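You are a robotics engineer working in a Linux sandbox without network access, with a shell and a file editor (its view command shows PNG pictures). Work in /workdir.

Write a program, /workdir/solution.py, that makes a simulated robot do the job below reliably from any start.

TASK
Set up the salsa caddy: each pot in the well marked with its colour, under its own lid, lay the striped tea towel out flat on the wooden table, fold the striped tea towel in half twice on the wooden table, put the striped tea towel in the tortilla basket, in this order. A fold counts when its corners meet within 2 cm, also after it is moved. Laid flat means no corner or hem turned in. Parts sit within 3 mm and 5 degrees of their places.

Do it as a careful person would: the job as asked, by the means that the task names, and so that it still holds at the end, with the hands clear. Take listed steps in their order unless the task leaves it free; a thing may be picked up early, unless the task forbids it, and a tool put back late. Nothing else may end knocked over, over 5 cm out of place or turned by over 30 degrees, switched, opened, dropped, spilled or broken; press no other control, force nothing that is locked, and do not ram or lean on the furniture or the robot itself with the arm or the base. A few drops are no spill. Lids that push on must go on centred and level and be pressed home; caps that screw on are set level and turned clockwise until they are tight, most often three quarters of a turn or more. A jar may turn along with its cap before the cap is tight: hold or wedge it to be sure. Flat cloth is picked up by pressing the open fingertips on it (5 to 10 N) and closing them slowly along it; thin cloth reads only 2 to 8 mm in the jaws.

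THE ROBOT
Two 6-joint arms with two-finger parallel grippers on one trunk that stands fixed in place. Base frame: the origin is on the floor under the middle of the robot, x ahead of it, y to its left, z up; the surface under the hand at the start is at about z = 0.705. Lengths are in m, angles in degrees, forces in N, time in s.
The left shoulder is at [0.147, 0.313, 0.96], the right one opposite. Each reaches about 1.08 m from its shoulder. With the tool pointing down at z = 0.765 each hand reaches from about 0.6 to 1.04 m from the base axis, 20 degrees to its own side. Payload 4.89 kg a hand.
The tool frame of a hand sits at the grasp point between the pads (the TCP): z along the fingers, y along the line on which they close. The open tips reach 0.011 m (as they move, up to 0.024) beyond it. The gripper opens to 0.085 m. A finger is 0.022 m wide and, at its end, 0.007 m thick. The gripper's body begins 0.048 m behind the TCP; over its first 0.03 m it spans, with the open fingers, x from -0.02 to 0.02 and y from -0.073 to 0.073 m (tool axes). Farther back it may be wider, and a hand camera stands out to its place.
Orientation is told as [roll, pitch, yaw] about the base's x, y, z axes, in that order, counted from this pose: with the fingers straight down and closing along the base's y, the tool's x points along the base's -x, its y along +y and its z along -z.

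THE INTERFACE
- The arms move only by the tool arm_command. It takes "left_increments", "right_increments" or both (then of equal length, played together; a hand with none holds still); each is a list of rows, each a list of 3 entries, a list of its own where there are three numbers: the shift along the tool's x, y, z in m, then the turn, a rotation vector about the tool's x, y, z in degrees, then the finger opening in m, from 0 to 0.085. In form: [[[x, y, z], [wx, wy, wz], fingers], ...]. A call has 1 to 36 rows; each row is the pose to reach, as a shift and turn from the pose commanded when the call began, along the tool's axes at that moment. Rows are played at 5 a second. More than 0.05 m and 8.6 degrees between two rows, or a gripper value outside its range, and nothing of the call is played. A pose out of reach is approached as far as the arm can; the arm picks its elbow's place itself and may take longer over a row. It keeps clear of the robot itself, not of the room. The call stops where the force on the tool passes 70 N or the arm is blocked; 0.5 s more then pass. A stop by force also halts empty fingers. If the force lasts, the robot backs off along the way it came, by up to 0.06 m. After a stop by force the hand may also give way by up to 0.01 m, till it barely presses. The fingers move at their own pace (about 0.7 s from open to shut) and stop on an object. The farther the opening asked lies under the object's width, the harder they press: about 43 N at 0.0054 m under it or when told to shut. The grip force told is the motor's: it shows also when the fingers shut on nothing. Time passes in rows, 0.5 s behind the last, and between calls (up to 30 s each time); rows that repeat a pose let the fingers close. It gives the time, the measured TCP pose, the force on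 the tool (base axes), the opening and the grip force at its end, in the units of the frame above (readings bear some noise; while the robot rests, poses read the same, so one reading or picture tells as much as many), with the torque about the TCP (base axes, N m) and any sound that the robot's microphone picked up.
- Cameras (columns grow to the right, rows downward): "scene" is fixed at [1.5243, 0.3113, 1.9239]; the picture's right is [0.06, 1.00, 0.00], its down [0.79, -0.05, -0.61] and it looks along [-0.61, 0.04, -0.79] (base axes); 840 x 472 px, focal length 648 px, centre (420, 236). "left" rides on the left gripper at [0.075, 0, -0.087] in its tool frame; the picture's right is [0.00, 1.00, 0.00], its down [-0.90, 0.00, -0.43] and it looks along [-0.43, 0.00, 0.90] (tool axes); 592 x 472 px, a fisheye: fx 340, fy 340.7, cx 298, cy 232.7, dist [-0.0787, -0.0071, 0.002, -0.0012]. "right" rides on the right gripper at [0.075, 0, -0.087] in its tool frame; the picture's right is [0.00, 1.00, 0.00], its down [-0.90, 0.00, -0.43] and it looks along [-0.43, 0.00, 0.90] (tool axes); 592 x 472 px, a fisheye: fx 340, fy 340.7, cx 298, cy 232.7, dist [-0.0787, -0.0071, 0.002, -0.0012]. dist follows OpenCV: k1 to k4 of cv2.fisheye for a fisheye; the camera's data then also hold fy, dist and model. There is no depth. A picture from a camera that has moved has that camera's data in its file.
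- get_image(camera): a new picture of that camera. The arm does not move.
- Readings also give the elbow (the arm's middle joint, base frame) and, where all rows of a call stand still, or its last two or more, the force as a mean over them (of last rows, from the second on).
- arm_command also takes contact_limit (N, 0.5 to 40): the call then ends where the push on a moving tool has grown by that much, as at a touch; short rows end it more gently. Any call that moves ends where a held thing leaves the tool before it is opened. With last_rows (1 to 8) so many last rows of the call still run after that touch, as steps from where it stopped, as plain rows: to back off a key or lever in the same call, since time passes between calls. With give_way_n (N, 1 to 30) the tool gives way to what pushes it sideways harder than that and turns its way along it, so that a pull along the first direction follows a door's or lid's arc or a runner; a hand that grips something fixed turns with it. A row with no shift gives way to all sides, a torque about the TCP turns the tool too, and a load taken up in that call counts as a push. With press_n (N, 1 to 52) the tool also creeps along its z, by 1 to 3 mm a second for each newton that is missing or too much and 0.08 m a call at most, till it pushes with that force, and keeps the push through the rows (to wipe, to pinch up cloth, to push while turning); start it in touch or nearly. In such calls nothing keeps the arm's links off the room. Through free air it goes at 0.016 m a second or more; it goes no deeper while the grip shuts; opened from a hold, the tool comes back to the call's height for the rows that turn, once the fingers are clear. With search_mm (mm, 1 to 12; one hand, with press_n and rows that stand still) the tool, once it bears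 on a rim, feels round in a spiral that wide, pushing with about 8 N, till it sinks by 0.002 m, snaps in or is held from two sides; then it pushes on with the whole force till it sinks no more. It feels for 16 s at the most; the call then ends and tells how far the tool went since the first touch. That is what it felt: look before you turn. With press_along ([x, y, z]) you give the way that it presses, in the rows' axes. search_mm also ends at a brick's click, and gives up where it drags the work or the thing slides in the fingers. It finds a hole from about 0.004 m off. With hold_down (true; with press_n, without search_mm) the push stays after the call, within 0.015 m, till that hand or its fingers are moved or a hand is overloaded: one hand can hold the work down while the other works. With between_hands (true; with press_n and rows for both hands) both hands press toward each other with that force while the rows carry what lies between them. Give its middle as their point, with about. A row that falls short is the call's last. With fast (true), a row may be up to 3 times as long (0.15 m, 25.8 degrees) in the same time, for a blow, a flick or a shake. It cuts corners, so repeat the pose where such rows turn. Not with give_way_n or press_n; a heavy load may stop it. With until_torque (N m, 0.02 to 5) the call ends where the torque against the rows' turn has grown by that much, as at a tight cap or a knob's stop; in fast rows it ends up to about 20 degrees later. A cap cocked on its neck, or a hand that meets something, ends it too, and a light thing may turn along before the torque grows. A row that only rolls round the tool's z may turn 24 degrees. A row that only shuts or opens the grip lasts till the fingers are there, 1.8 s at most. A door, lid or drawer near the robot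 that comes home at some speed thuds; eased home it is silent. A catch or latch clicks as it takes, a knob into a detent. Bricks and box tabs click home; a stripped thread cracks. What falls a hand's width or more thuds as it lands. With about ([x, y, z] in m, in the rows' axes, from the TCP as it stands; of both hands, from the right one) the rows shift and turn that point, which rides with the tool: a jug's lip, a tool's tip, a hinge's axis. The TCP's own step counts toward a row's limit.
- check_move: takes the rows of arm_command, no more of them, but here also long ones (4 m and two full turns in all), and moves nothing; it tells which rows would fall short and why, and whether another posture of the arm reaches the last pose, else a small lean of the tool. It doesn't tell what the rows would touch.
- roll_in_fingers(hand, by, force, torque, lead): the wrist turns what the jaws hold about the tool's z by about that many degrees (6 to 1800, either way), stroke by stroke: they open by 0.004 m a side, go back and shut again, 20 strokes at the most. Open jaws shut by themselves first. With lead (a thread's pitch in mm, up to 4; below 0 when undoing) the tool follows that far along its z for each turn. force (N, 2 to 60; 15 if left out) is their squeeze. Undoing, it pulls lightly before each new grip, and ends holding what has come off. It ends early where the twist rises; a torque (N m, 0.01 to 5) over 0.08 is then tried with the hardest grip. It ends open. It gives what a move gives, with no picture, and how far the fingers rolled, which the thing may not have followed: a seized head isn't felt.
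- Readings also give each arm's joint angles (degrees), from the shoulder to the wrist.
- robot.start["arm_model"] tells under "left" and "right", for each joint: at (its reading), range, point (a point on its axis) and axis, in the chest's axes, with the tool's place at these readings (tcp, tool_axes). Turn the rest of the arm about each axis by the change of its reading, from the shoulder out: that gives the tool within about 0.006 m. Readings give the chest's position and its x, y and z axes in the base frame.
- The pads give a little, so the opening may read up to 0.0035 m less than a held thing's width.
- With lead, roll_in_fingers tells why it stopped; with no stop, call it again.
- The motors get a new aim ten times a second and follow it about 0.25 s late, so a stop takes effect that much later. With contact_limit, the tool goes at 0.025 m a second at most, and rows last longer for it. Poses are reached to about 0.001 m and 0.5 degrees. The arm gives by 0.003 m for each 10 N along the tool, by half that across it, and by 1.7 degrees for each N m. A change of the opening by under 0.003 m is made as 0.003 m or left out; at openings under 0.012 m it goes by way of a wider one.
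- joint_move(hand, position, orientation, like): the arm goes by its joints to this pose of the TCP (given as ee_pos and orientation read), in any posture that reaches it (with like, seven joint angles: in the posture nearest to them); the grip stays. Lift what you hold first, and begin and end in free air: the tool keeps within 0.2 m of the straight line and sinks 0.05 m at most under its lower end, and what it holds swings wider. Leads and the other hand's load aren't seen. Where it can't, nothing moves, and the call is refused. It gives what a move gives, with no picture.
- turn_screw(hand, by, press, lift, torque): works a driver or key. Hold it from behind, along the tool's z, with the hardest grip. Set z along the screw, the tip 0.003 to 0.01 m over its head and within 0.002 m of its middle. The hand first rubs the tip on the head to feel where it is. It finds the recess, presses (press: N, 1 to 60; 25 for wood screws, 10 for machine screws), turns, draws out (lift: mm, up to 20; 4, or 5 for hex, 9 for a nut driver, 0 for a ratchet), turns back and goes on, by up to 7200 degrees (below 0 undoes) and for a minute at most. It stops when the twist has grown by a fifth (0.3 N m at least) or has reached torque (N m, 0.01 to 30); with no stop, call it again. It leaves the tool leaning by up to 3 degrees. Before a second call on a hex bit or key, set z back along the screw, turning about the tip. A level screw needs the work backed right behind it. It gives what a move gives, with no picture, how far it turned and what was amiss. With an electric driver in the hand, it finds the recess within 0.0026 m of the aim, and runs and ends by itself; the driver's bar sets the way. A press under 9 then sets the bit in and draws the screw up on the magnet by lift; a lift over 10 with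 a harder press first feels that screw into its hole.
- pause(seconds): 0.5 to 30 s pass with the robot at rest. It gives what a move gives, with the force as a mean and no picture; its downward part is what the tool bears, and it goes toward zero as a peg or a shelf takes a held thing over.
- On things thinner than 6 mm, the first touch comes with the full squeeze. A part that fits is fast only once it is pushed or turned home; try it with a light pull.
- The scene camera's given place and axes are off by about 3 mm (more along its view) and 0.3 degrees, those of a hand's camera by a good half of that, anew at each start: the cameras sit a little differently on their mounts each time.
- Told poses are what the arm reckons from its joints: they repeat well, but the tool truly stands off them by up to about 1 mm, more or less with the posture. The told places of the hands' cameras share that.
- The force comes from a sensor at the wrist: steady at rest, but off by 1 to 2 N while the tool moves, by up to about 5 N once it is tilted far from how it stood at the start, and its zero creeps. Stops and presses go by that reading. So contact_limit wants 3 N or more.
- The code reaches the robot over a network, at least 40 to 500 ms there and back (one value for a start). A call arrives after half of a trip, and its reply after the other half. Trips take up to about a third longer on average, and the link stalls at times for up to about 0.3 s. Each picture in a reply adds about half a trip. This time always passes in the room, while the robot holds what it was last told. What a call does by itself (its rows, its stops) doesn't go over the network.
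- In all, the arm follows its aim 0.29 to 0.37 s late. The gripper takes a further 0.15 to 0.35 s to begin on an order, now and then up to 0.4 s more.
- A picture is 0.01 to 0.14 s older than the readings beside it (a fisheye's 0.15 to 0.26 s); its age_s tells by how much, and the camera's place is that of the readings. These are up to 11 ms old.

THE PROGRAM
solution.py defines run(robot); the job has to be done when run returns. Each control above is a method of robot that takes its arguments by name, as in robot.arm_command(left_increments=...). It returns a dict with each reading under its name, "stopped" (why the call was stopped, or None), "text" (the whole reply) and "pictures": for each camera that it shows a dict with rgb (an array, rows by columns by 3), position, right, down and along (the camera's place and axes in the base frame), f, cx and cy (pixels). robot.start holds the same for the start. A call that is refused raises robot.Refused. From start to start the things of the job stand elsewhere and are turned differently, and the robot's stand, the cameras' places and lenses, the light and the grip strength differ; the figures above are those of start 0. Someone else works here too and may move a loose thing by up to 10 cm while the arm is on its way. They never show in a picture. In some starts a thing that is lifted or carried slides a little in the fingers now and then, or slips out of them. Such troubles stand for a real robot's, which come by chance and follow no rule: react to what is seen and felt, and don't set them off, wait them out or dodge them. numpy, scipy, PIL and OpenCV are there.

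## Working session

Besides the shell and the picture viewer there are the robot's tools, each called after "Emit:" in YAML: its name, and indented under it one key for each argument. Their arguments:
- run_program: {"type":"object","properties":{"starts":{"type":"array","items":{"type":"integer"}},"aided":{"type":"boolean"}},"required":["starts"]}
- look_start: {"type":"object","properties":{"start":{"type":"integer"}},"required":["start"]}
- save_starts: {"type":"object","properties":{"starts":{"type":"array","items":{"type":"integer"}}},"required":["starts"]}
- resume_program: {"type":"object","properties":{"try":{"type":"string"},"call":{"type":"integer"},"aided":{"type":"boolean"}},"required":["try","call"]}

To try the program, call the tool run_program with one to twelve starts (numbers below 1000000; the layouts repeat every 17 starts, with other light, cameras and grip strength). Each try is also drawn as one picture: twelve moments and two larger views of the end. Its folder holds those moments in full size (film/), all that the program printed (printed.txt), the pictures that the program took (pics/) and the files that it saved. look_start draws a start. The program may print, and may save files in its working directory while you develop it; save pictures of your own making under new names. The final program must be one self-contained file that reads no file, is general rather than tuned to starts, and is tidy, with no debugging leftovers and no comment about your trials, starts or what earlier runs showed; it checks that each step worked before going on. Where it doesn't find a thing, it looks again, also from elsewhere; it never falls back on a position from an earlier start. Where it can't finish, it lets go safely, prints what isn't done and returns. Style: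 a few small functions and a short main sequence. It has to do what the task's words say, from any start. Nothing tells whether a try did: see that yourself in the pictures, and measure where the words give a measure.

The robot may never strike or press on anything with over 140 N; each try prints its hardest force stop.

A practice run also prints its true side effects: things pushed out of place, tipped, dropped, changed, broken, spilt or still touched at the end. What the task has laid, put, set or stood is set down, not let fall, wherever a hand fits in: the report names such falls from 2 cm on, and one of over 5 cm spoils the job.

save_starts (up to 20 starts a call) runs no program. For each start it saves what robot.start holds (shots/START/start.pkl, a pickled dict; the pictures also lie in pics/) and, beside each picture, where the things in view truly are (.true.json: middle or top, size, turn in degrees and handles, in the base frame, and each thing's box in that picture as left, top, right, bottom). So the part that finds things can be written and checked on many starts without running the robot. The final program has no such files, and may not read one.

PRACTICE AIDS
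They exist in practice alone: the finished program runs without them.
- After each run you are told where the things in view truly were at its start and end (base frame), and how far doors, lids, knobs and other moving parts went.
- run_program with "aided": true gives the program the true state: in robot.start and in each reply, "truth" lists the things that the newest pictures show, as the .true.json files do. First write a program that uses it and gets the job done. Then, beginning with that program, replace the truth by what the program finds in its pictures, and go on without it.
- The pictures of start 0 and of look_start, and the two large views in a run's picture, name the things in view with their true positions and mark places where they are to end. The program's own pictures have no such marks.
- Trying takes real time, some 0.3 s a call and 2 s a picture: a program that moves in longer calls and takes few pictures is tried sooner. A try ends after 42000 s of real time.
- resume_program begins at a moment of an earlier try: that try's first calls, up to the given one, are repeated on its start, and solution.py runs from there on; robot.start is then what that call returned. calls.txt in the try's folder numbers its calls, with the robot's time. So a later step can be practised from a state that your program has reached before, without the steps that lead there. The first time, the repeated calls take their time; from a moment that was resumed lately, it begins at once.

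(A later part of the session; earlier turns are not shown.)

View /workdir/viz/scenes0.png

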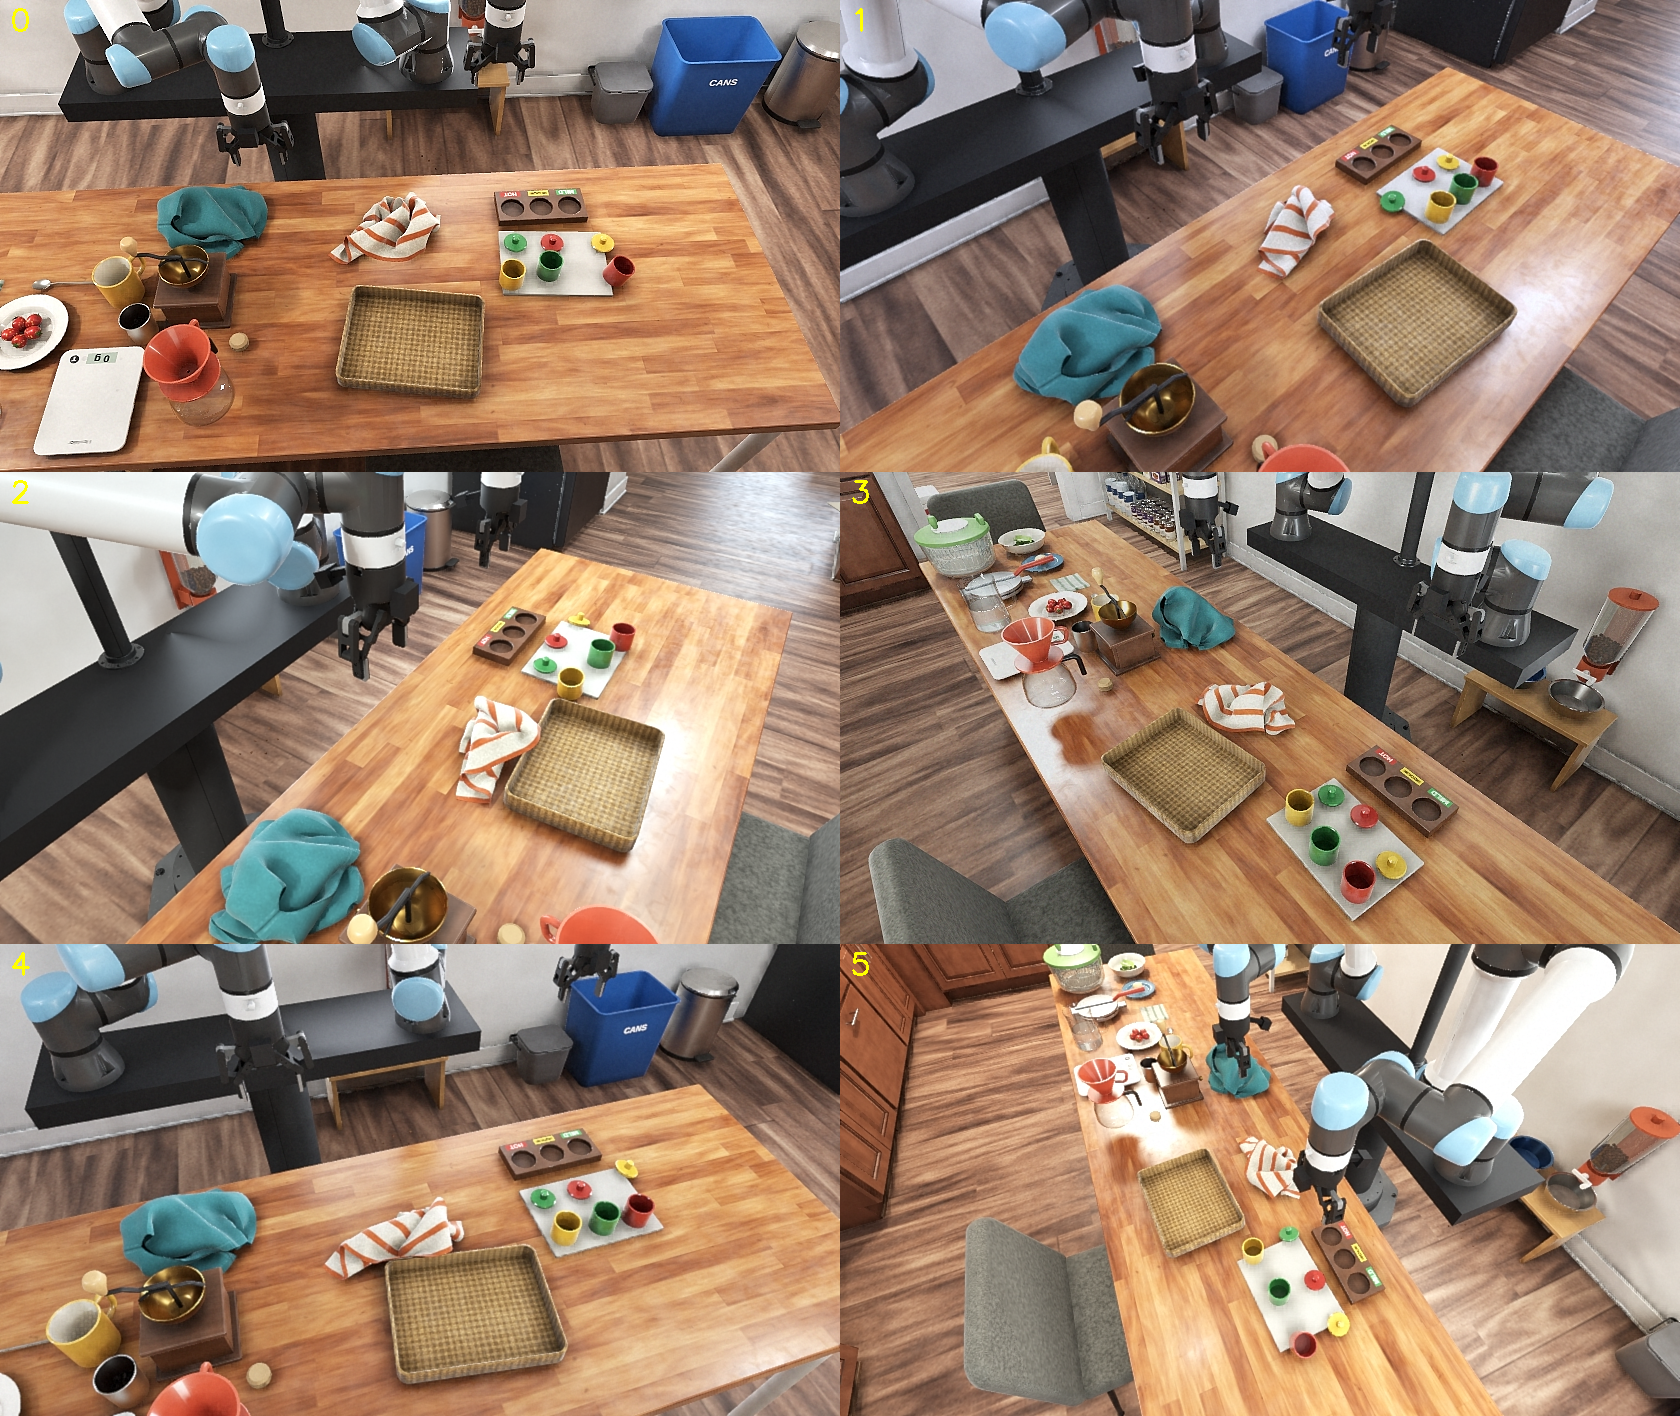

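View /workdir/viz/scenes1.png

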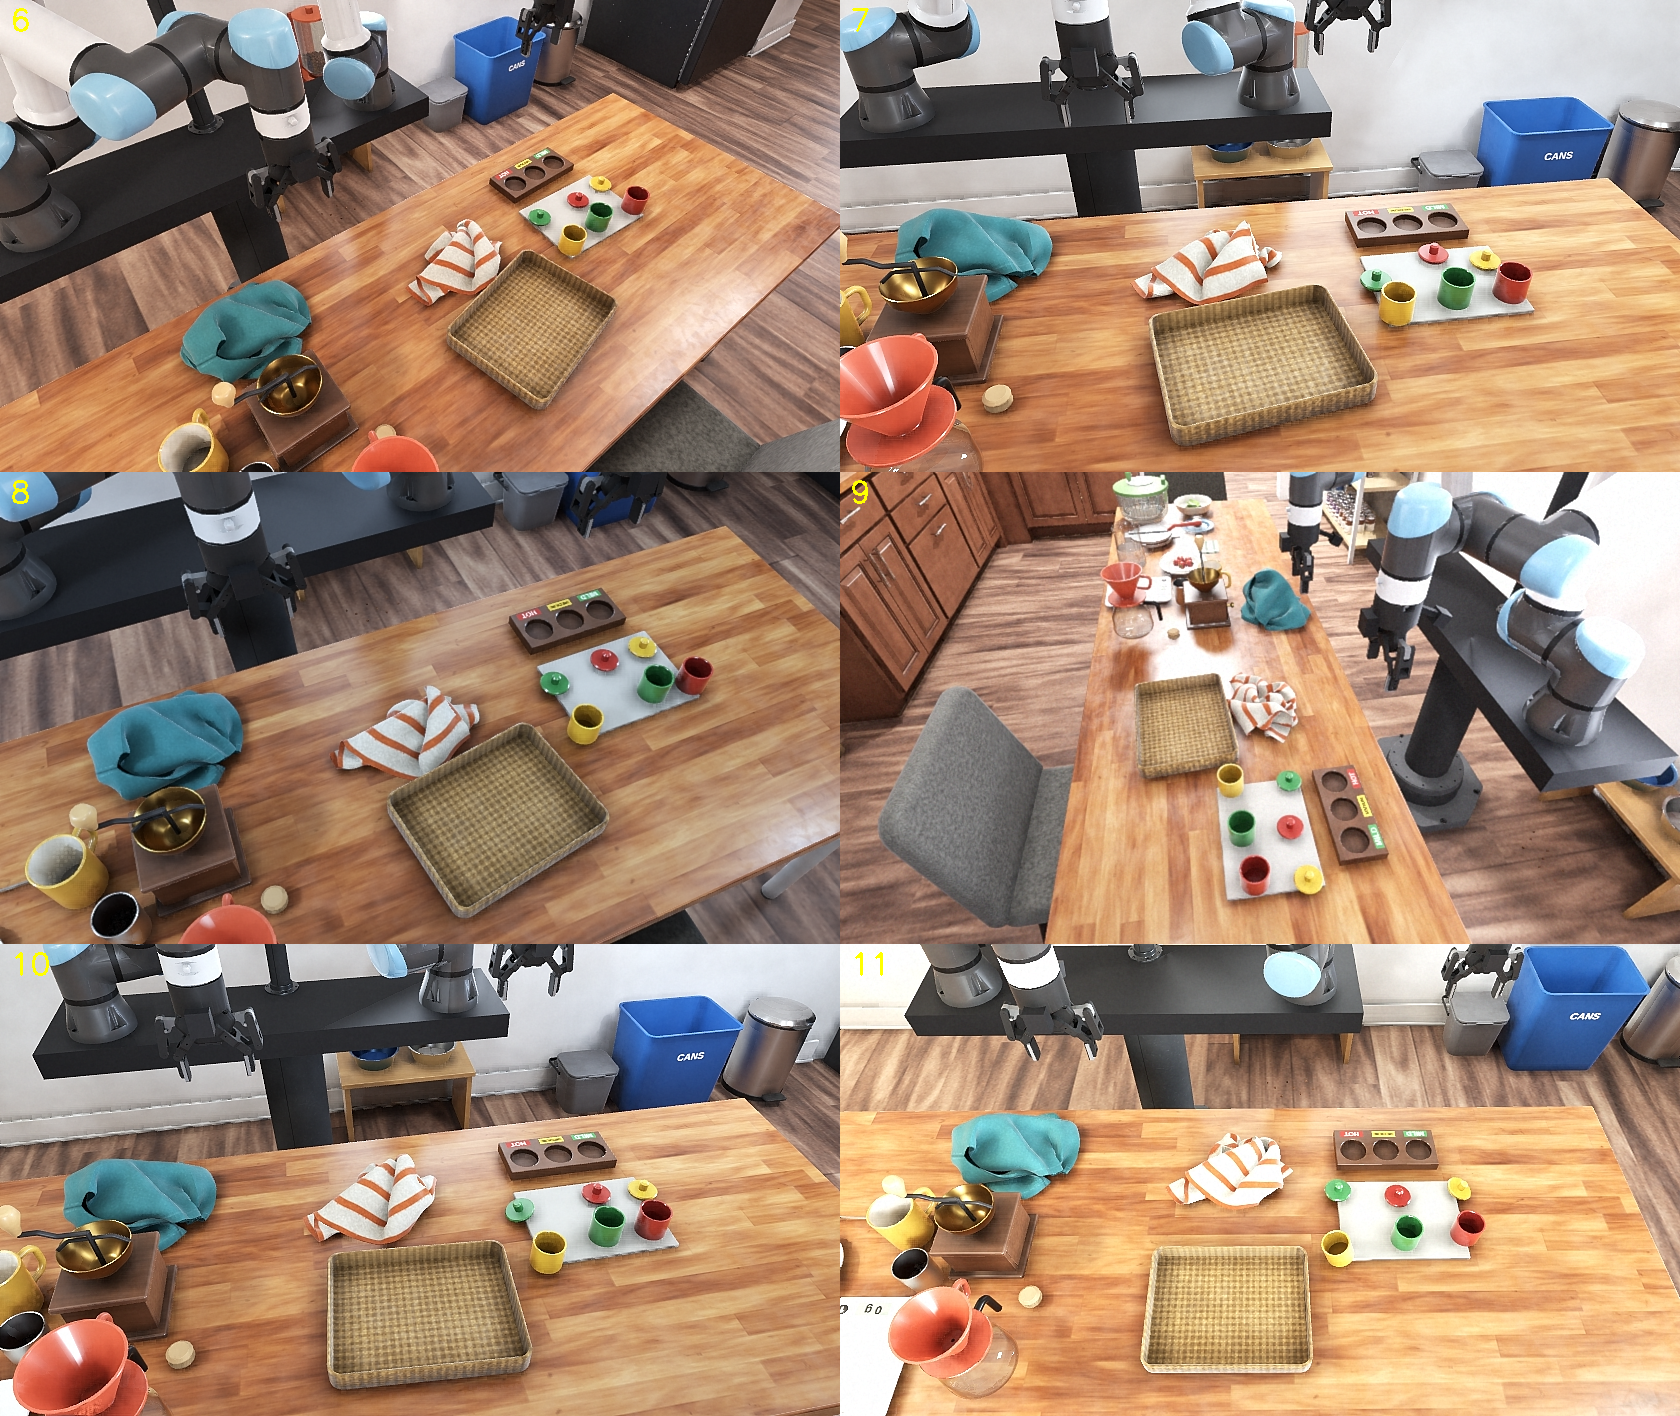

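View /workdir/viz/scenes2.png

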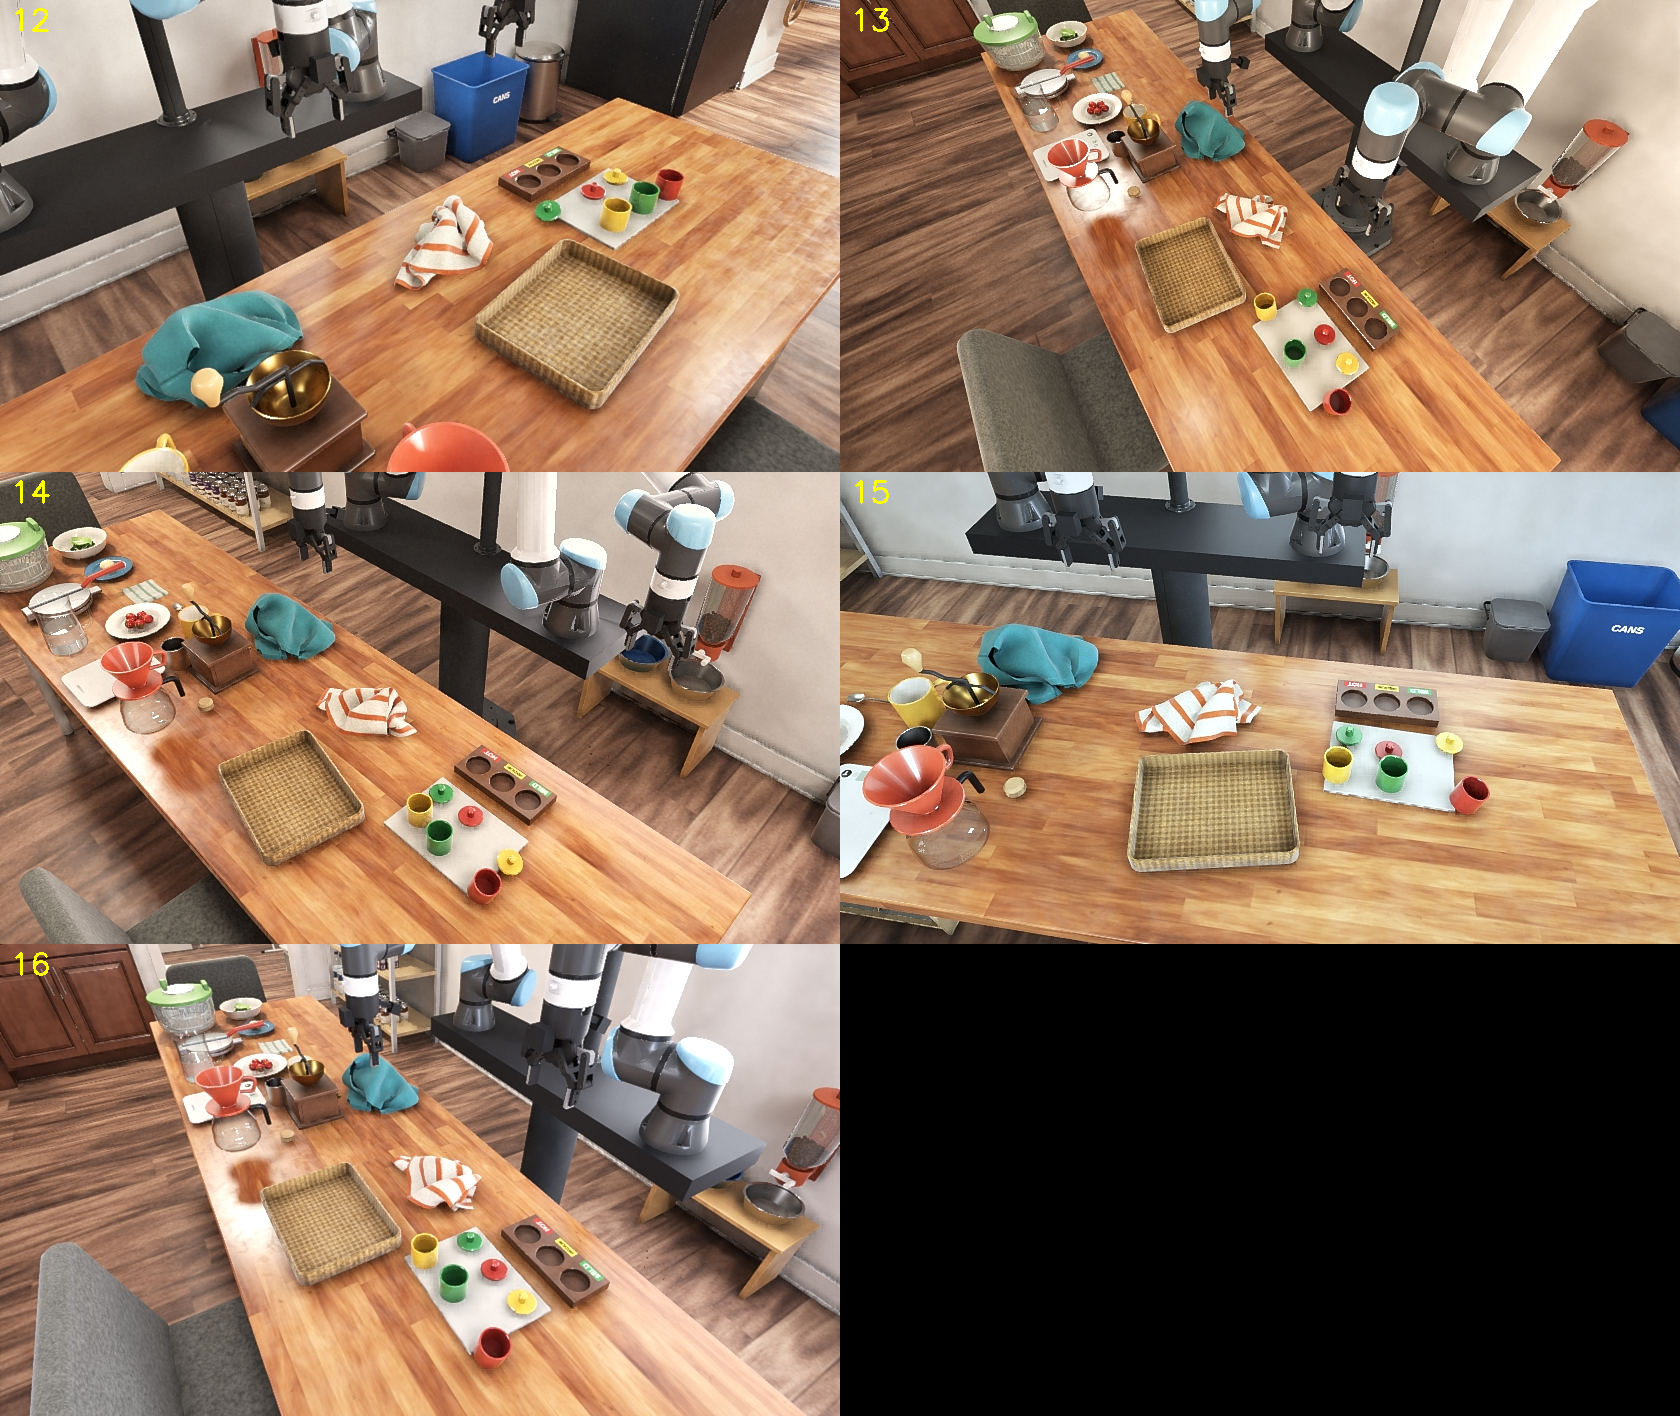

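```bash
cd /workdir; cat > tr.py <<'E'
import json,pickle,sys
for i in range(17):
    T={}
    s=pickle.load(open(f'shots/{i}/start.pkl','rb'))
    print('---',i,'L',s['left_ee_pos'],s['left_orientation'],'R',s['right_ee_pos'],s['right_orientation'],'chest',s['chest position'], 'cam',s['pictures']['scene']['position'],s['pictures']['scene']['f'])
    for t in json.load(open(f'shots/{i}/pics/000_scene.true.json'))['things']:
        n=t['name']
        if n.startswith('salsa'): print('  ',n,t['centre'],t['yaw'],t['tilt'],t['foot_top_z'])
        elif 'towel' in n: print('  towel',t['centre'],t['own_corners'],t['top_z'],t['lies_open'])
        elif 'basket' in n or 'table' in n: print('  ',n,t['top'],t['size'],t['yaw'])
        elif 'shorts' in n: print('  shorts',t['centre'],max(c[1] for c in t['corners']))
        elif n=='coffee mill' or n=='coffee pad': print('  ',n,t['centre'])
E
python3 tr.py
```

```text
--- 0 L [0.425, 0.5446, 1.0395] [0.0, 0.0, 0.0] R [0.559, 0.04, 0.9634] [0.0, -0.1, 0.0] chest [0.0, -0.0001, 0.9601] cam [1.5243 0.3113 1.9239] 648.4
   salsa pot [0.709, 0.655, 0.738] 2.0 0 [0.714, 0.762]
   salsa lid [0.626, 0.592, 0.728] -94.0 0 [0.714, 0.743]
   salsa pot [0.727, 0.568, 0.738] 96.0 0 [0.714, 0.762]
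   salsa lid [0.638, 0.796, 0.728] -56.0 0 [0.714, 0.743]
   salsa pot [0.729, 0.808, 0.735] -21.0 15 [0.703, 0.767]
   salsa lid [0.632, 0.678, 0.728] -94.0 0 [0.714, 0.743]
  towel [0.561, 0.314, 0.73] [[0.536, 0.28, 0.706], [0.52, 0.426, 0.706], [0.589, 0.386, 0.706], [0.626, 0.153, 0.706]] 0.783 0.23
   wooden table [0.736, 0.014, 0.705] [0.7, 2.319] 0.0
   tortilla basket [0.87, 0.339, 0.709] [0.278, 0.214] -99.0
  shorts [0.52, -0.133, 0.74] -0.012
   coffee mill [0.74, -0.12, 0.788]
   salsa caddy [0.517, 0.67, 0.717] -90.0 0 [0.705, 0.729]
   coffee pad [0.85, -0.025, 0.723]
   coffee pad [0.85, -0.025, 0.711]
--- 1 L [0.5578, 0.4548, 0.9755] [0.0, 0.0, 0.0] R [0.5608, -0.0042, 0.9767] [0.0, 0.0, 0.0] chest [0.0, 0.0001, 0.9599] cam [ 1.1731 -0.3982  1.51  ] 527.7
   salsa pot [0.835, 0.53, 0.738] -90.0 0 [0.714, 0.762]
   salsa lid [0.746, 0.4, 0.727] 36.0 22 [0.699, 0.755]
   salsa pot [0.835, 0.444, 0.738] -90.0 0 [0.714, 0.762]
   salsa lid [0.752, 0.609, 0.728] -80.0 0 [0.714, 0.743]
   salsa pot [0.835, 0.616, 0.738] -90.0 0 [0.714, 0.762]
   salsa lid [0.739, 0.53, 0.728] -90.0 0 [0.714, 0.743]
  towel [0.657, 0.198, 0.732] [[0.635, 0.168, 0.706], [0.633, 0.309, 0.706], [0.696, 0.272, 0.726], [0.679, 0.057, 0.706]] 0.778 0.18
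   wooden table [0.836, -0.136, 0.705] [0.7, 2.319] 0.0
   tortilla basket [0.961, 0.187, 0.709] [0.278, 0.214] -96.0
   salsa caddy [0.617, 0.52, 0.717] -90.0 0 [0.705, 0.729]
   salsa pot board [0.787, 0.53, 0.709] -90.0 0 [0.705, 0.714]
  shorts [0.62, -0.283, 0.74] -0.162
   coffee mill [0.84, -0.27, 0.788]
--- 2 L [0.4859, 0.5499, 0.9499] [-0.1, 0.0, 0.0] R [0.5593, 0.0428, 1.0268] [0.0, 0.0, 0.0] chest [-0.0, 0.0, 0.96] cam [ 0.9472 -0.4635  1.4848] 561.2
   salsa pot [0.735, 0.63, 0.738] -90.0 0 [0.714, 0.762]
   salsa lid [0.639, 0.544, 0.728] -90.0 0 [0.714, 0.743]
   salsa pot [0.716, 0.495, 0.735] -168.0 16 [0.703, 0.767]
   salsa lid [0.637, 0.769, 0.725] -113.0 15 [0.702, 0.748]
   salsa pot [0.755, 0.721, 0.738] -54.0 0 [0.714, 0.762]
   salsa lid [0.624, 0.647, 0.728] -161.0 0 [0.714, 0.743]
  towel [0.65, 0.265, 0.735] [[0.64, 0.231, 0.706], [0.638, 0.375, 0.711], [0.686, 0.345, 0.716], [0.655, 0.111, 0.706]] 0.78 0.19
   wooden table [0.736, -0.036, 0.705] [0.7, 2.319] 0.0
   tortilla basket [0.828, 0.291, 0.709] [0.278, 0.214] -85.0
   salsa caddy [0.517, 0.62, 0.717] -90.0 0 [0.705, 0.729]
   salsa pot board [0.687, 0.63, 0.709] -90.0 0 [0.705, 0.714]
  shorts [0.52, -0.183, 0.74] -0.062
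   coffee mill [0.74, -0.17, 0.788]
   coffee pad [0.85, -0.075, 0.723]
--- 3 L [0.4946, 0.4907, 0.9908] [-0.1, 0.0, 0.0] R [0.6401, -0.081, 0.9926] [0.0, 0.0, 0.0] chest [-0.0001, -0.0, 0.96] cam [1.2267 0.8786 1.5031] 475.6
   salsa pot [0.844, 0.578, 0.738] -93.0 0 [0.714, 0.762]
   salsa lid [0.744, 0.497, 0.728] -93.0 0 [0.714, 0.743]
   salsa pot [0.824, 0.488, 0.738] 5.0 0 [0.714, 0.762]
   salsa lid [0.769, 0.674, 0.728] -80.0 0 [0.714, 0.743]
   salsa pot [0.849, 0.664, 0.738] -93.0 0 [0.714, 0.762]
   salsa lid [0.729, 0.573, 0.728] 91.0 0 [0.714, 0.743]
  towel [0.715, 0.18, 0.733] [[0.696, 0.145, 0.706], [0.665, 0.281, 0.706], [0.729, 0.262, 0.711], [0.722, 0.032, 0.706]] 0.801 0.22
   wooden table [0.836, -0.087, 0.705] [0.7, 2.319] 0.0
   tortilla basket [0.944, 0.252, 0.709] [0.278, 0.214] -80.0
  shorts [0.62, -0.233, 0.74] -0.112
   salsa caddy [0.617, 0.57, 0.717] -90.0 0 [0.705, 0.729]
   coffee mill [0.84, -0.22, 0.788]
   coffee pad [0.95, -0.125, 0.723]
   coffee pad [0.95, -0.125, 0.711]
--- 4 L [0.3195, 0.7225, 0.9594] [-0.1, 0.0, 0.0] R [0.5604, -0.0011, 1.0324] [0.0, 0.0, 0.0] chest [-0.0001, -0.0, 0.9601] cam [1.3367 0.0179 1.6141] 550.0
   salsa pot [0.785, 0.58, 0.738] -90.0 0 [0.714, 0.762]
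   salsa lid [0.689, 0.494, 0.728] -90.0 0 [0.714, 0.743]
   salsa pot [0.785, 0.494, 0.738] -90.0 0 [0.714, 0.762]
   salsa lid [0.661, 0.715, 0.725] 174.0 17 [0.703, 0.748]
   salsa pot [0.788, 0.656, 0.738] -117.0 0 [0.714, 0.762]
   salsa lid [0.689, 0.58, 0.728] -90.0 0 [0.714, 0.743]
  towel [0.706, 0.189, 0.733] [[0.687, 0.161, 0.706], [0.684, 0.311, 0.706], [0.757, 0.246, 0.725], [0.712, 0.014, 0.706]] 0.783 0.2
   wooden table [0.786, -0.087, 0.705] [0.7, 2.319] 0.0
   tortilla basket [0.892, 0.253, 0.709] [0.278, 0.214] -99.0
  shorts [0.57, -0.233, 0.74] -0.112
   salsa caddy [0.567, 0.57, 0.717] -90.0 0 [0.705, 0.729]
   coffee mill [0.79, -0.22, 0.788]
--- 5 L [0.5682, 0.4723, 0.9948] [-0.1, 0.1, 0.0] R [0.5606, -0.0014, 0.9867] [0.0, 0.0, 0.0] chest [-0.0, 0.0001, 0.9598] cam [0.8342 0.8098 1.6612] 387.0
   salsa pot [0.668, 0.537, 0.738] 88.0 0 [0.714, 0.762]
   salsa lid [0.574, 0.394, 0.726] -50.0 19 [0.7, 0.752]
   salsa pot [0.686, 0.415, 0.738] -78.0 0 [0.714, 0.762]
   salsa lid [0.568, 0.658, 0.726] 167.0 21 [0.701, 0.752]
   salsa pot [0.668, 0.665, 0.736] 127.0 19 [0.701, 0.771]
   salsa lid [0.57, 0.539, 0.728] -133.0 0 [0.714, 0.743]
  towel [0.519, 0.18, 0.73] [[0.504, 0.141, 0.706], [0.494, 0.3, 0.706], [0.535, 0.242, 0.706], [0.531, 0.019, 0.706]] 0.782 0.22
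   wooden table [0.686, -0.136, 0.705] [0.7, 2.319] 0.0
   tortilla basket [0.79, 0.19, 0.709] [0.278, 0.214] -87.0
   salsa pot board [0.635, 0.531, 0.709] -87.0 0 [0.705, 0.714]
   salsa caddy [0.467, 0.52, 0.717] -90.0 0 [0.705, 0.729]
   coffee mill [0.69, -0.27, 0.788]
  shorts [0.47, -0.283, 0.74] -0.162
   coffee pad [0.8, -0.175, 0.723]
--- 6 L [0.4609, 0.6303, 1.0462] [0.0, 0.1, 0.1] R [0.5602, -0.0196, 1.0174] [0.0, 0.0, 0.0] chest [0.0001, -0.0, 0.9601] cam [ 1.1557 -0.231   1.589 ] 508.4
   salsa pot [0.737, 0.612, 0.738] -93.0 0 [0.714, 0.762]
   salsa lid [0.643, 0.516, 0.728] -67.0 0 [0.714, 0.743]
   salsa pot [0.748, 0.507, 0.738] 168.0 0 [0.714, 0.762]
   salsa lid [0.652, 0.727, 0.728] -26.0 0 [0.714, 0.743]
   salsa pot [0.752, 0.727, 0.738] 32.0 0 [0.714, 0.762]
   salsa lid [0.658, 0.635, 0.728] -1.0 0 [0.714, 0.743]
  towel [0.627, 0.284, 0.729] [[0.61, 0.241, 0.706], [0.643, 0.396, 0.712], [0.658, 0.333, 0.706], [0.609, 0.143, 0.706]] 0.774 0.2
   wooden table [0.736, -0.036, 0.705] [0.7, 2.319] 0.0
   tortilla basket [0.842, 0.288, 0.709] [0.278, 0.214] -78.0
  shorts [0.52, -0.183, 0.74] -0.062
   salsa caddy [0.517, 0.62, 0.717] -90.0 0 [0.705, 0.729]
   coffee mill [0.74, -0.17, 0.788]
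   salsa pot board [0.689, 0.615, 0.709] -93.0 0 [0.705, 0.714]
   coffee pad [0.85, -0.075, 0.723]
--- 7 L [0.4089, 0.5047, 1.0346] [0.0, 0.0, 0.0] R [0.5549, 0.0815, 0.9952] [0.1, -0.1, 0.1] chest [0.0001, -0.0, 0.9599] cam [1.481  0.2084 1.4081] 637.0
   salsa pot [0.735, 0.63, 0.738] -90.0 0 [0.714, 0.762]
   salsa lid [0.677, 0.514, 0.728] 101.0 0 [0.714, 0.743]
   salsa pot [0.757, 0.524, 0.738] -99.0 0 [0.714, 0.762]
   salsa lid [0.65, 0.721, 0.728] -100.0 0 [0.714, 0.743]
   salsa pot [0.734, 0.727, 0.738] 57.0 0 [0.714, 0.762]
   salsa lid [0.619, 0.637, 0.728] -12.0 0 [0.714, 0.743]
  towel [0.596, 0.256, 0.73] [[0.599, 0.232, 0.706], [0.556, 0.372, 0.706], [0.637, 0.335, 0.706], [0.606, 0.098, 0.706]] 0.791 0.21
   wooden table [0.736, -0.036, 0.705] [0.7, 2.319] 0.0
   tortilla basket [0.828, 0.291, 0.709] [0.278, 0.214] -82.0
   salsa caddy [0.517, 0.62, 0.717] -90.0 0 [0.705, 0.729]
  shorts [0.52, -0.183, 0.74] -0.062
   coffee mill [0.74, -0.17, 0.788]
   coffee pad [0.85, -0.075, 0.723]
   coffee pad [0.85, -0.075, 0.711]
--- 8 L [0.5459, 0.5366, 1.0233] [0.0, 0.0, 0.0] R [0.5596, -0.0268, 1.0473] [0.0, 0.0, 0.0] chest [-0.0, 0.0001, 0.9601] cam [ 1.2004 -0.0597  1.6651] 646.3
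   salsa pot [0.685, 0.623, 0.738] 18.0 0 [0.714, 0.762]
   salsa lid [0.602, 0.464, 0.728] 112.0 0 [0.714, 0.743]
   salsa pot [0.713, 0.458, 0.738] -118.0 0 [0.714, 0.762]
   salsa lid [0.589, 0.666, 0.728] -90.0 0 [0.714, 0.743]
   salsa pot [0.696, 0.7, 0.738] 4.0 0 [0.714, 0.762]
   salsa lid [0.589, 0.58, 0.728] -90.0 0 [0.714, 0.743]
  towel [0.604, 0.187, 0.729] [[0.586, 0.158, 0.706], [0.581, 0.313, 0.706], [0.641, 0.274, 0.706], [0.611, 0.032, 0.706]] 0.787 0.2
   wooden table [0.686, -0.087, 0.705] [0.7, 2.319] 0.0
   tortilla basket [0.802, 0.242, 0.709] [0.278, 0.214] -81.0
   salsa caddy [0.467, 0.57, 0.717] -90.0 0 [0.705, 0.729]
   salsa pot board [0.637, 0.58, 0.709] -90.0 0 [0.705, 0.714]
   coffee mill [0.69, -0.22, 0.788]
  shorts [0.47, -0.233, 0.74] -0.112
   coffee pad [0.8, -0.125, 0.723]
--- 9 L [0.5116, 0.4186, 1.0039] [0.0, 0.0, 0.0] R [0.56, -0.0012, 0.958] [0.0, 0.0, 0.0] chest [0.0001, -0.0001, 0.9602] cam [0.828  1.0001 1.5104] 449.8
   salsa pot [0.786, 0.537, 0.738] -91.0 0 [0.714, 0.762]
   salsa lid [0.669, 0.428, 0.728] 15.0 0 [0.714, 0.743]
   salsa pot [0.794, 0.42, 0.738] -109.0 0 [0.714, 0.762]
   salsa lid [0.68, 0.649, 0.728] -58.0 0 [0.714, 0.743]
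   salsa pot [0.776, 0.634, 0.738] -45.0 0 [0.714, 0.762]
   salsa lid [0.69, 0.538, 0.728] -91.0 0 [0.714, 0.743]
  towel [0.68, 0.192, 0.728] [[0.654, 0.154, 0.706], [0.657, 0.307, 0.706], [0.726, 0.266, 0.706], [0.72, 0.028, 0.706]] 0.778 0.23
   wooden table [0.786, -0.136, 0.705] [0.7, 2.319] 0.0
   tortilla basket [0.886, 0.213, 0.709] [0.278, 0.214] -87.0
   salsa caddy [0.567, 0.52, 0.717] -90.0 0 [0.705, 0.729]
  shorts [0.57, -0.283, 0.74] -0.162
   salsa pot board [0.738, 0.537, 0.709] -91.0 0 [0.705, 0.714]
   coffee mill [0.79, -0.27, 0.788]
   coffee pad [0.9, -0.175, 0.723]
--- 10 L [0.5021, 0.461, 1.0182] [0.0, -0.1, 0.1] R [0.6415, -0.079, 0.9976] [0.1, 0.0, 0.1] chest [-0.0002, -0.0002, 0.96] cam [1.4871 0.0759 1.4941] 606.5
   salsa pot [0.84, 0.526, 0.738] -90.0 0 [0.714, 0.762]
   salsa lid [0.757, 0.396, 0.727] 8.0 22 [0.701, 0.752]
   salsa pot [0.877, 0.407, 0.738] -101.0 0 [0.714, 0.762]
   salsa lid [0.749, 0.641, 0.728] -177.0 0 [0.714, 0.743]
   salsa pot [0.84, 0.612, 0.738] -90.0 0 [0.714, 0.762]
   salsa lid [0.742, 0.552, 0.728] 23.0 0 [0.714, 0.743]
  towel [0.686, 0.158, 0.734] [[0.671, 0.12, 0.706], [0.642, 0.256, 0.706], [0.699, 0.236, 0.706], [0.69, 0.01, 0.706]] 0.788 0.21
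   wooden table [0.836, -0.136, 0.705] [0.7, 2.319] 0.0
   tortilla basket [0.941, 0.186, 0.709] [0.278, 0.214] -94.0
   salsa caddy [0.617, 0.52, 0.717] -90.0 0 [0.705, 0.729]
  shorts [0.62, -0.283, 0.74] -0.162
   coffee mill [0.84, -0.27, 0.788]
   coffee pad [0.95, -0.175, 0.723]
   salsa pot board [0.792, 0.526, 0.709] -90.0 0 [0.705, 0.714]
--- 11 L [0.2944, 0.7388, 0.9577] [0.0, -0.1, 0.0] R [0.5602, -0.0249, 1.0449] [0.0, 0.0, 0.0] chest [0.0001, 0.0, 0.96] cam [1.2646 0.2969 1.6943] 565.7
   salsa pot [0.735, 0.58, 0.738] -90.0 0 [0.714, 0.762]
   salsa lid [0.624, 0.459, 0.728] -40.0 0 [0.714, 0.743]
   salsa pot [0.766, 0.445, 0.735] 34.0 17 [0.702, 0.769]
   salsa lid [0.621, 0.712, 0.726] -20.0 19 [0.701, 0.751]
   salsa pot [0.726, 0.699, 0.738] -149.0 0 [0.714, 0.762]
   salsa lid [0.639, 0.58, 0.728] -90.0 0 [0.714, 0.743]
  towel [0.569, 0.256, 0.729] [[0.554, 0.218, 0.706], [0.563, 0.37, 0.706], [0.601, 0.304, 0.706], [0.604, 0.1, 0.706]] 0.778 0.22
   wooden table [0.736, -0.087, 0.705] [0.7, 2.319] 0.0
   tortilla basket [0.876, 0.24, 0.709] [0.278, 0.214] -90.0
   salsa caddy [0.517, 0.57, 0.717] -90.0 0 [0.705, 0.729]
  shorts [0.52, -0.233, 0.74] -0.112
   coffee mill [0.74, -0.22, 0.788]
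   coffee pad [0.85, -0.125, 0.723]
--- 12 L [0.4347, 0.5472, 0.9804] [0.0, 0.1, 0.2] R [0.4721, 0.0431, 0.9871] [0.0, 0.0, 0.0] chest [-0.0001, -0.0001, 0.96] cam [ 1.2113 -0.3844  1.4052] 567.3
   salsa pot [0.785, 0.615, 0.738] 134.0 0 [0.714, 0.762]
   salsa lid [0.668, 0.45, 0.726] 179.0 21 [0.703, 0.75]
   salsa pot [0.78, 0.519, 0.738] -5.0 0 [0.714, 0.762]
   salsa lid [0.689, 0.666, 0.728] -90.0 0 [0.714, 0.743]
   salsa pot [0.793, 0.7, 0.738] -11.0 0 [0.714, 0.762]
   salsa lid [0.689, 0.58, 0.728] -90.0 0 [0.714, 0.743]
  towel [0.6, 0.228, 0.731] [[0.593, 0.192, 0.706], [0.56, 0.331, 0.706], [0.618, 0.31, 0.706], [0.618, 0.078, 0.706]] 0.783 0.19
   wooden table [0.786, -0.087, 0.705] [0.7, 2.319] 0.0
   tortilla basket [0.889, 0.25, 0.709] [0.278, 0.214] -84.0
   salsa caddy [0.567, 0.57, 0.717] -90.0 0 [0.705, 0.729]
  shorts [0.57, -0.233, 0.74] -0.112
   salsa pot board [0.737, 0.58, 0.709] -90.0 0 [0.705, 0.714]
--- 13 L [0.6183, 0.4731, 1.0085] [0.0, 0.0, 0.0] R [0.6432, -0.0661, 0.9617] [0.0, 0.0, 0.0] chest [-0.0001, 0.0, 0.9601] cam [1.0759 0.7926 1.6793] 397.5
   salsa pot [0.835, 0.58, 0.738] -90.0 0 [0.714, 0.762]
   salsa lid [0.714, 0.475, 0.728] 2.0 0 [0.714, 0.743]
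   salsa pot [0.825, 0.442, 0.735] -44.0 14 [0.702, 0.767]
   salsa lid [0.739, 0.666, 0.728] -90.0 0 [0.714, 0.743]
   salsa pot [0.819, 0.721, 0.734] -65.0 13 [0.703, 0.766]
   salsa lid [0.739, 0.58, 0.728] -90.0 0 [0.714, 0.743]
  towel [0.678, 0.178, 0.731] [[0.668, 0.144, 0.706], [0.683, 0.3, 0.706], [0.707, 0.261, 0.723], [0.707, 0.021, 0.706]] 0.791 0.21
   wooden table [0.836, -0.087, 0.705] [0.7, 2.319] 0.0
   tortilla basket [0.938, 0.233, 0.709] [0.278, 0.214] -98.0
  shorts [0.62, -0.233, 0.74] -0.112
   salsa caddy [0.617, 0.57, 0.717] -90.0 0 [0.705, 0.729]
   coffee mill [0.84, -0.22, 0.788]
   salsa pot board [0.787, 0.58, 0.709] -90.0 0 [0.705, 0.714]
   coffee pad [0.95, -0.125, 0.723]
--- 14 L [0.3182, 0.7553, 1.0163] [0.0, 0.0, 0.0] R [0.5606, -0.0113, 1.0089] [0.0, 0.0, 0.0] chest [0.0, -0.0001, 0.9599] cam [1.3438 1.1407 1.7872] 632.6
   salsa pot [0.785, 0.63, 0.738] -90.0 0 [0.714, 0.762]
   salsa lid [0.689, 0.544, 0.728] -90.0 0 [0.714, 0.743]
   salsa pot [0.764, 0.553, 0.738] 26.0 0 [0.714, 0.762]
   salsa lid [0.718, 0.761, 0.726] -48.0 20 [0.699, 0.753]
   salsa pot [0.803, 0.765, 0.735] -173.0 17 [0.704, 0.767]
   salsa lid [0.689, 0.63, 0.728] -90.0 0 [0.714, 0.743]
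  towel [0.624, 0.237, 0.73] [[0.64, 0.226, 0.706], [0.582, 0.36, 0.706], [0.641, 0.321, 0.706], [0.636, 0.078, 0.706]] 0.799 0.22
   wooden table [0.786, -0.036, 0.705] [0.7, 2.319] 0.0
   tortilla basket [0.924, 0.313, 0.709] [0.278, 0.214] -102.0
  shorts [0.57, -0.183, 0.74] -0.062
   coffee mill [0.79, -0.17, 0.788]
   salsa caddy [0.567, 0.62, 0.717] -90.0 0 [0.705, 0.729]
   coffee pad [0.9, -0.075, 0.723]
--- 15 L [0.4949, 0.4949, 1.0388] [-0.2, -0.1, 0.3] R [0.5606, 0.0132, 1.0044] [0.0, -0.1, 0.0] chest [0.0002, -0.0001, 0.9599] cam [1.4314 0.4812 1.5785] 552.9
   salsa pot [0.775, 0.627, 0.738] -92.0 0 [0.714, 0.762]
   salsa lid [0.676, 0.545, 0.728] -92.0 0 [0.714, 0.743]
   salsa pot [0.769, 0.525, 0.738] 1.0 0 [0.714, 0.762]
   salsa lid [0.665, 0.745, 0.728] -157.0 0 [0.714, 0.743]
   salsa pot [0.799, 0.768, 0.734] -102.0 13 [0.704, 0.765]
   salsa lid [0.706, 0.624, 0.728] -178.0 0 [0.714, 0.743]
  towel [0.653, 0.241, 0.73] [[0.636, 0.21, 0.706], [0.612, 0.354, 0.706], [0.7, 0.315, 0.706], [0.67, 0.085, 0.706]] 0.785 0.21
   wooden table [0.786, -0.036, 0.705] [0.7, 2.319] 0.0
   tortilla basket [0.89, 0.309, 0.709] [0.278, 0.214] -78.0
  shorts [0.57, -0.183, 0.74] -0.062
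   salsa caddy [0.567, 0.62, 0.717] -90.0 0 [0.705, 0.729]
   coffee mill [0.79, -0.17, 0.788]
   salsa pot board [0.727, 0.629, 0.709] -92.0 0 [0.705, 0.714]
   coffee pad [0.9, -0.075, 0.723]
--- 16 L [0.5147, 0.4232, 1.0551] [0.0, 0.0, 0.0] R [0.6436, -0.0638, 0.9528] [0.0, 0.0, 0.0] chest [-0.0, 0.0, 0.9599] cam [1.0632 0.9234 1.4415] 462.8
   salsa pot [0.737, 0.487, 0.738] -91.0 0 [0.714, 0.762]
   salsa lid [0.64, 0.403, 0.728] -91.0 0 [0.714, 0.743]
   salsa pot [0.743, 0.392, 0.738] -41.0 0 [0.714, 0.762]
   salsa lid [0.642, 0.575, 0.728] -91.0 0 [0.714, 0.743]
   salsa pot [0.752, 0.628, 0.734] -118.0 13 [0.703, 0.766]
   salsa lid [0.641, 0.489, 0.728] -91.0 0 [0.714, 0.743]
  towel [0.587, 0.211, 0.731] [[0.574, 0.172, 0.706], [0.567, 0.314, 0.706], [0.615, 0.276, 0.706], [0.62, 0.043, 0.706]] 0.779 0.21
   wooden table [0.736, -0.136, 0.705] [0.7, 2.319] 0.0
   tortilla basket [0.872, 0.19, 0.709] [0.278, 0.214] -90.0
   coffee mill [0.74, -0.27, 0.788]
   coffee pad [0.85, -0.175, 0.723]
  shorts [0.52, -0.283, 0.74] -0.162
   coffee pad [0.85, -0.175, 0.711]
   salsa caddy [0.517, 0.52, 0.717] -90.0 0 [0.705, 0.729]
```

```bash
mkdir -p /workdir/dev && cd /workdir && cat > dev/base.py <<'E'
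import numpy as np, cv2, time, pickle
from scipy.spatial.transform import Rotation as Rot

DOWN = np.diag([-1.0, 1.0, -1.0])
def ori(roll=0, pitch=0, yaw=0):
    return Rot.from_euler('xyz', [roll, pitch, yaw], degrees=True).as_matrix() @ DOWN

class Bot:
    def __init__(s, robot):
        s.r = robot; s.last = dict(robot.start); s.n = 0
        s.cmd = {h: s.pose(h) for h in ('left', 'right')}
        s.grip = {h: float(np.clip(s.last[h + '_opening'], 0, .085)) for h in s.cmd}
    def pose(s, h):
        return np.array(s.last[h + '_ee_pos']), ori(*s.last[h + '_orientation'])
    def rows(s, h, way, step, turn):
        p0, R0 = s.cmd[h]; p, R, g = p0, R0, s.grip[h]; out = []
        for (q, Q, f) in way:
            q = p if q is None else np.array(q, float); Q = R if Q is None else Q; f = g if f is None else f
            w = Rot.from_matrix(R.T @ Q).as_rotvec()
            n = max(1, int(np.ceil(max(np.linalg.norm(q - p) / step, np.degrees(np.linalg.norm(w)) / turn))))
            for i in range(1, n + 1):
                out.append((p + (q - p) * i / n, R @ Rot.from_rotvec(w * i / n).as_matrix(), g + (f - g) * i / n))
            p, R, g = q, Q, f
        return out
    def play(s, step=.04, turn=8, **kw):
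        paths = {h: s.rows(h, kw.pop(h), step, turn) for h in ('left', 'right') if h in kw}
        n = max(map(len, paths.values()))
        for h in paths: paths[h] += [paths[h][-1]] * (n - len(paths[h]))
        for k in range(0, n, 36):
            a = {}
            for h, P in paths.items():
                p0, R0 = s.cmd[h]
                a[h + '_increments'] = [[(R0.T @ (p - p0)).tolist(), Rot.from_matrix(R0.T @ R).as_rotvec(degrees=True).tolist(), float(np.clip(g,0,.085))] for p, R, g in P[k:k + 36]]
            t = time.time()
            r = s.r.arm_command(**a, **kw); s.last.update(r)
            for h, P in paths.items():
                p, R, g = P[k:k + 36][-1]; s.grip[h] = g
                s.cmd[h] = s.pose(h) if (r['stopped'] or 'press_n' in kw) else (p, R)
                print(f"t={r['t']:.1f} real={time.time()-t:.1f} {h} aim={np.round(p,4)} at={r[h+'_ee_pos']} o={r[h+'_orientation']} F={r[h+'_ft_force']} open={r[h+'_opening']} g={r[h+'_grasp_force']} stop={r['stopped']} pics={list(r.get('pictures',{}))}")
            if r['stopped']: break
        return r
    def pic(s, c):
        r = s.r.get_image(camera=c); s.last.update(r)
        return r['pictures'][c]
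E
cat > dev/e1.py <<'E'
def run(robot):
    import os
    print(os.getcwd(), os.listdir('.'))
    b = Bot(robot)
    T = {t['name']: t for t in robot.start['truth']} if isinstance(robot.start.get('truth'), list) else None
    print(type(robot.start.get('truth')), str(robot.start.get('truth'))[:300])
    r = b.play(left=[([.60, .67, .90], ori(), .085)], right=[([.56, .31, .88], ori(), .085)])
    print(r['text']); print(r.keys())
    for c in ('left', 'right'):
        t = time.time(); b.pic(c); print('pic', time.time() - t)
    print(b.last['text'])
    r = b.play(right=[([.60, .19, .80], ori(), .04)])
    b.pic('right')
    r = b.play(right=[([.615, .175, .74], ori(), .04)])
    r = b.play(right=[([.615, .175, .70], ori(), .04)], contact_limit=4, step=.005)
    print(r['text'])
    r = b.play(right=[(None, None, .04)] * 2 + [(None, None, x) for x in np.linspace(.035, 0, 8)] + [(None, None, 0)] * 3, press_n=7)
    print(r['text'])
    b.pic('right')
    r = b.play(right=[([.58, .22, .95], None, 0), ([.56, .22, 1.30], None, 0)], left=[([.50, .70, 1.0], ori(-70,0,0), .085)])
    b.pic('right'); b.pic('left'); b.pic('scene')
    print(b.last.get('truth'))
E
cat dev/base.py dev/e1.py > solution.py
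```

```text
(no output)
```

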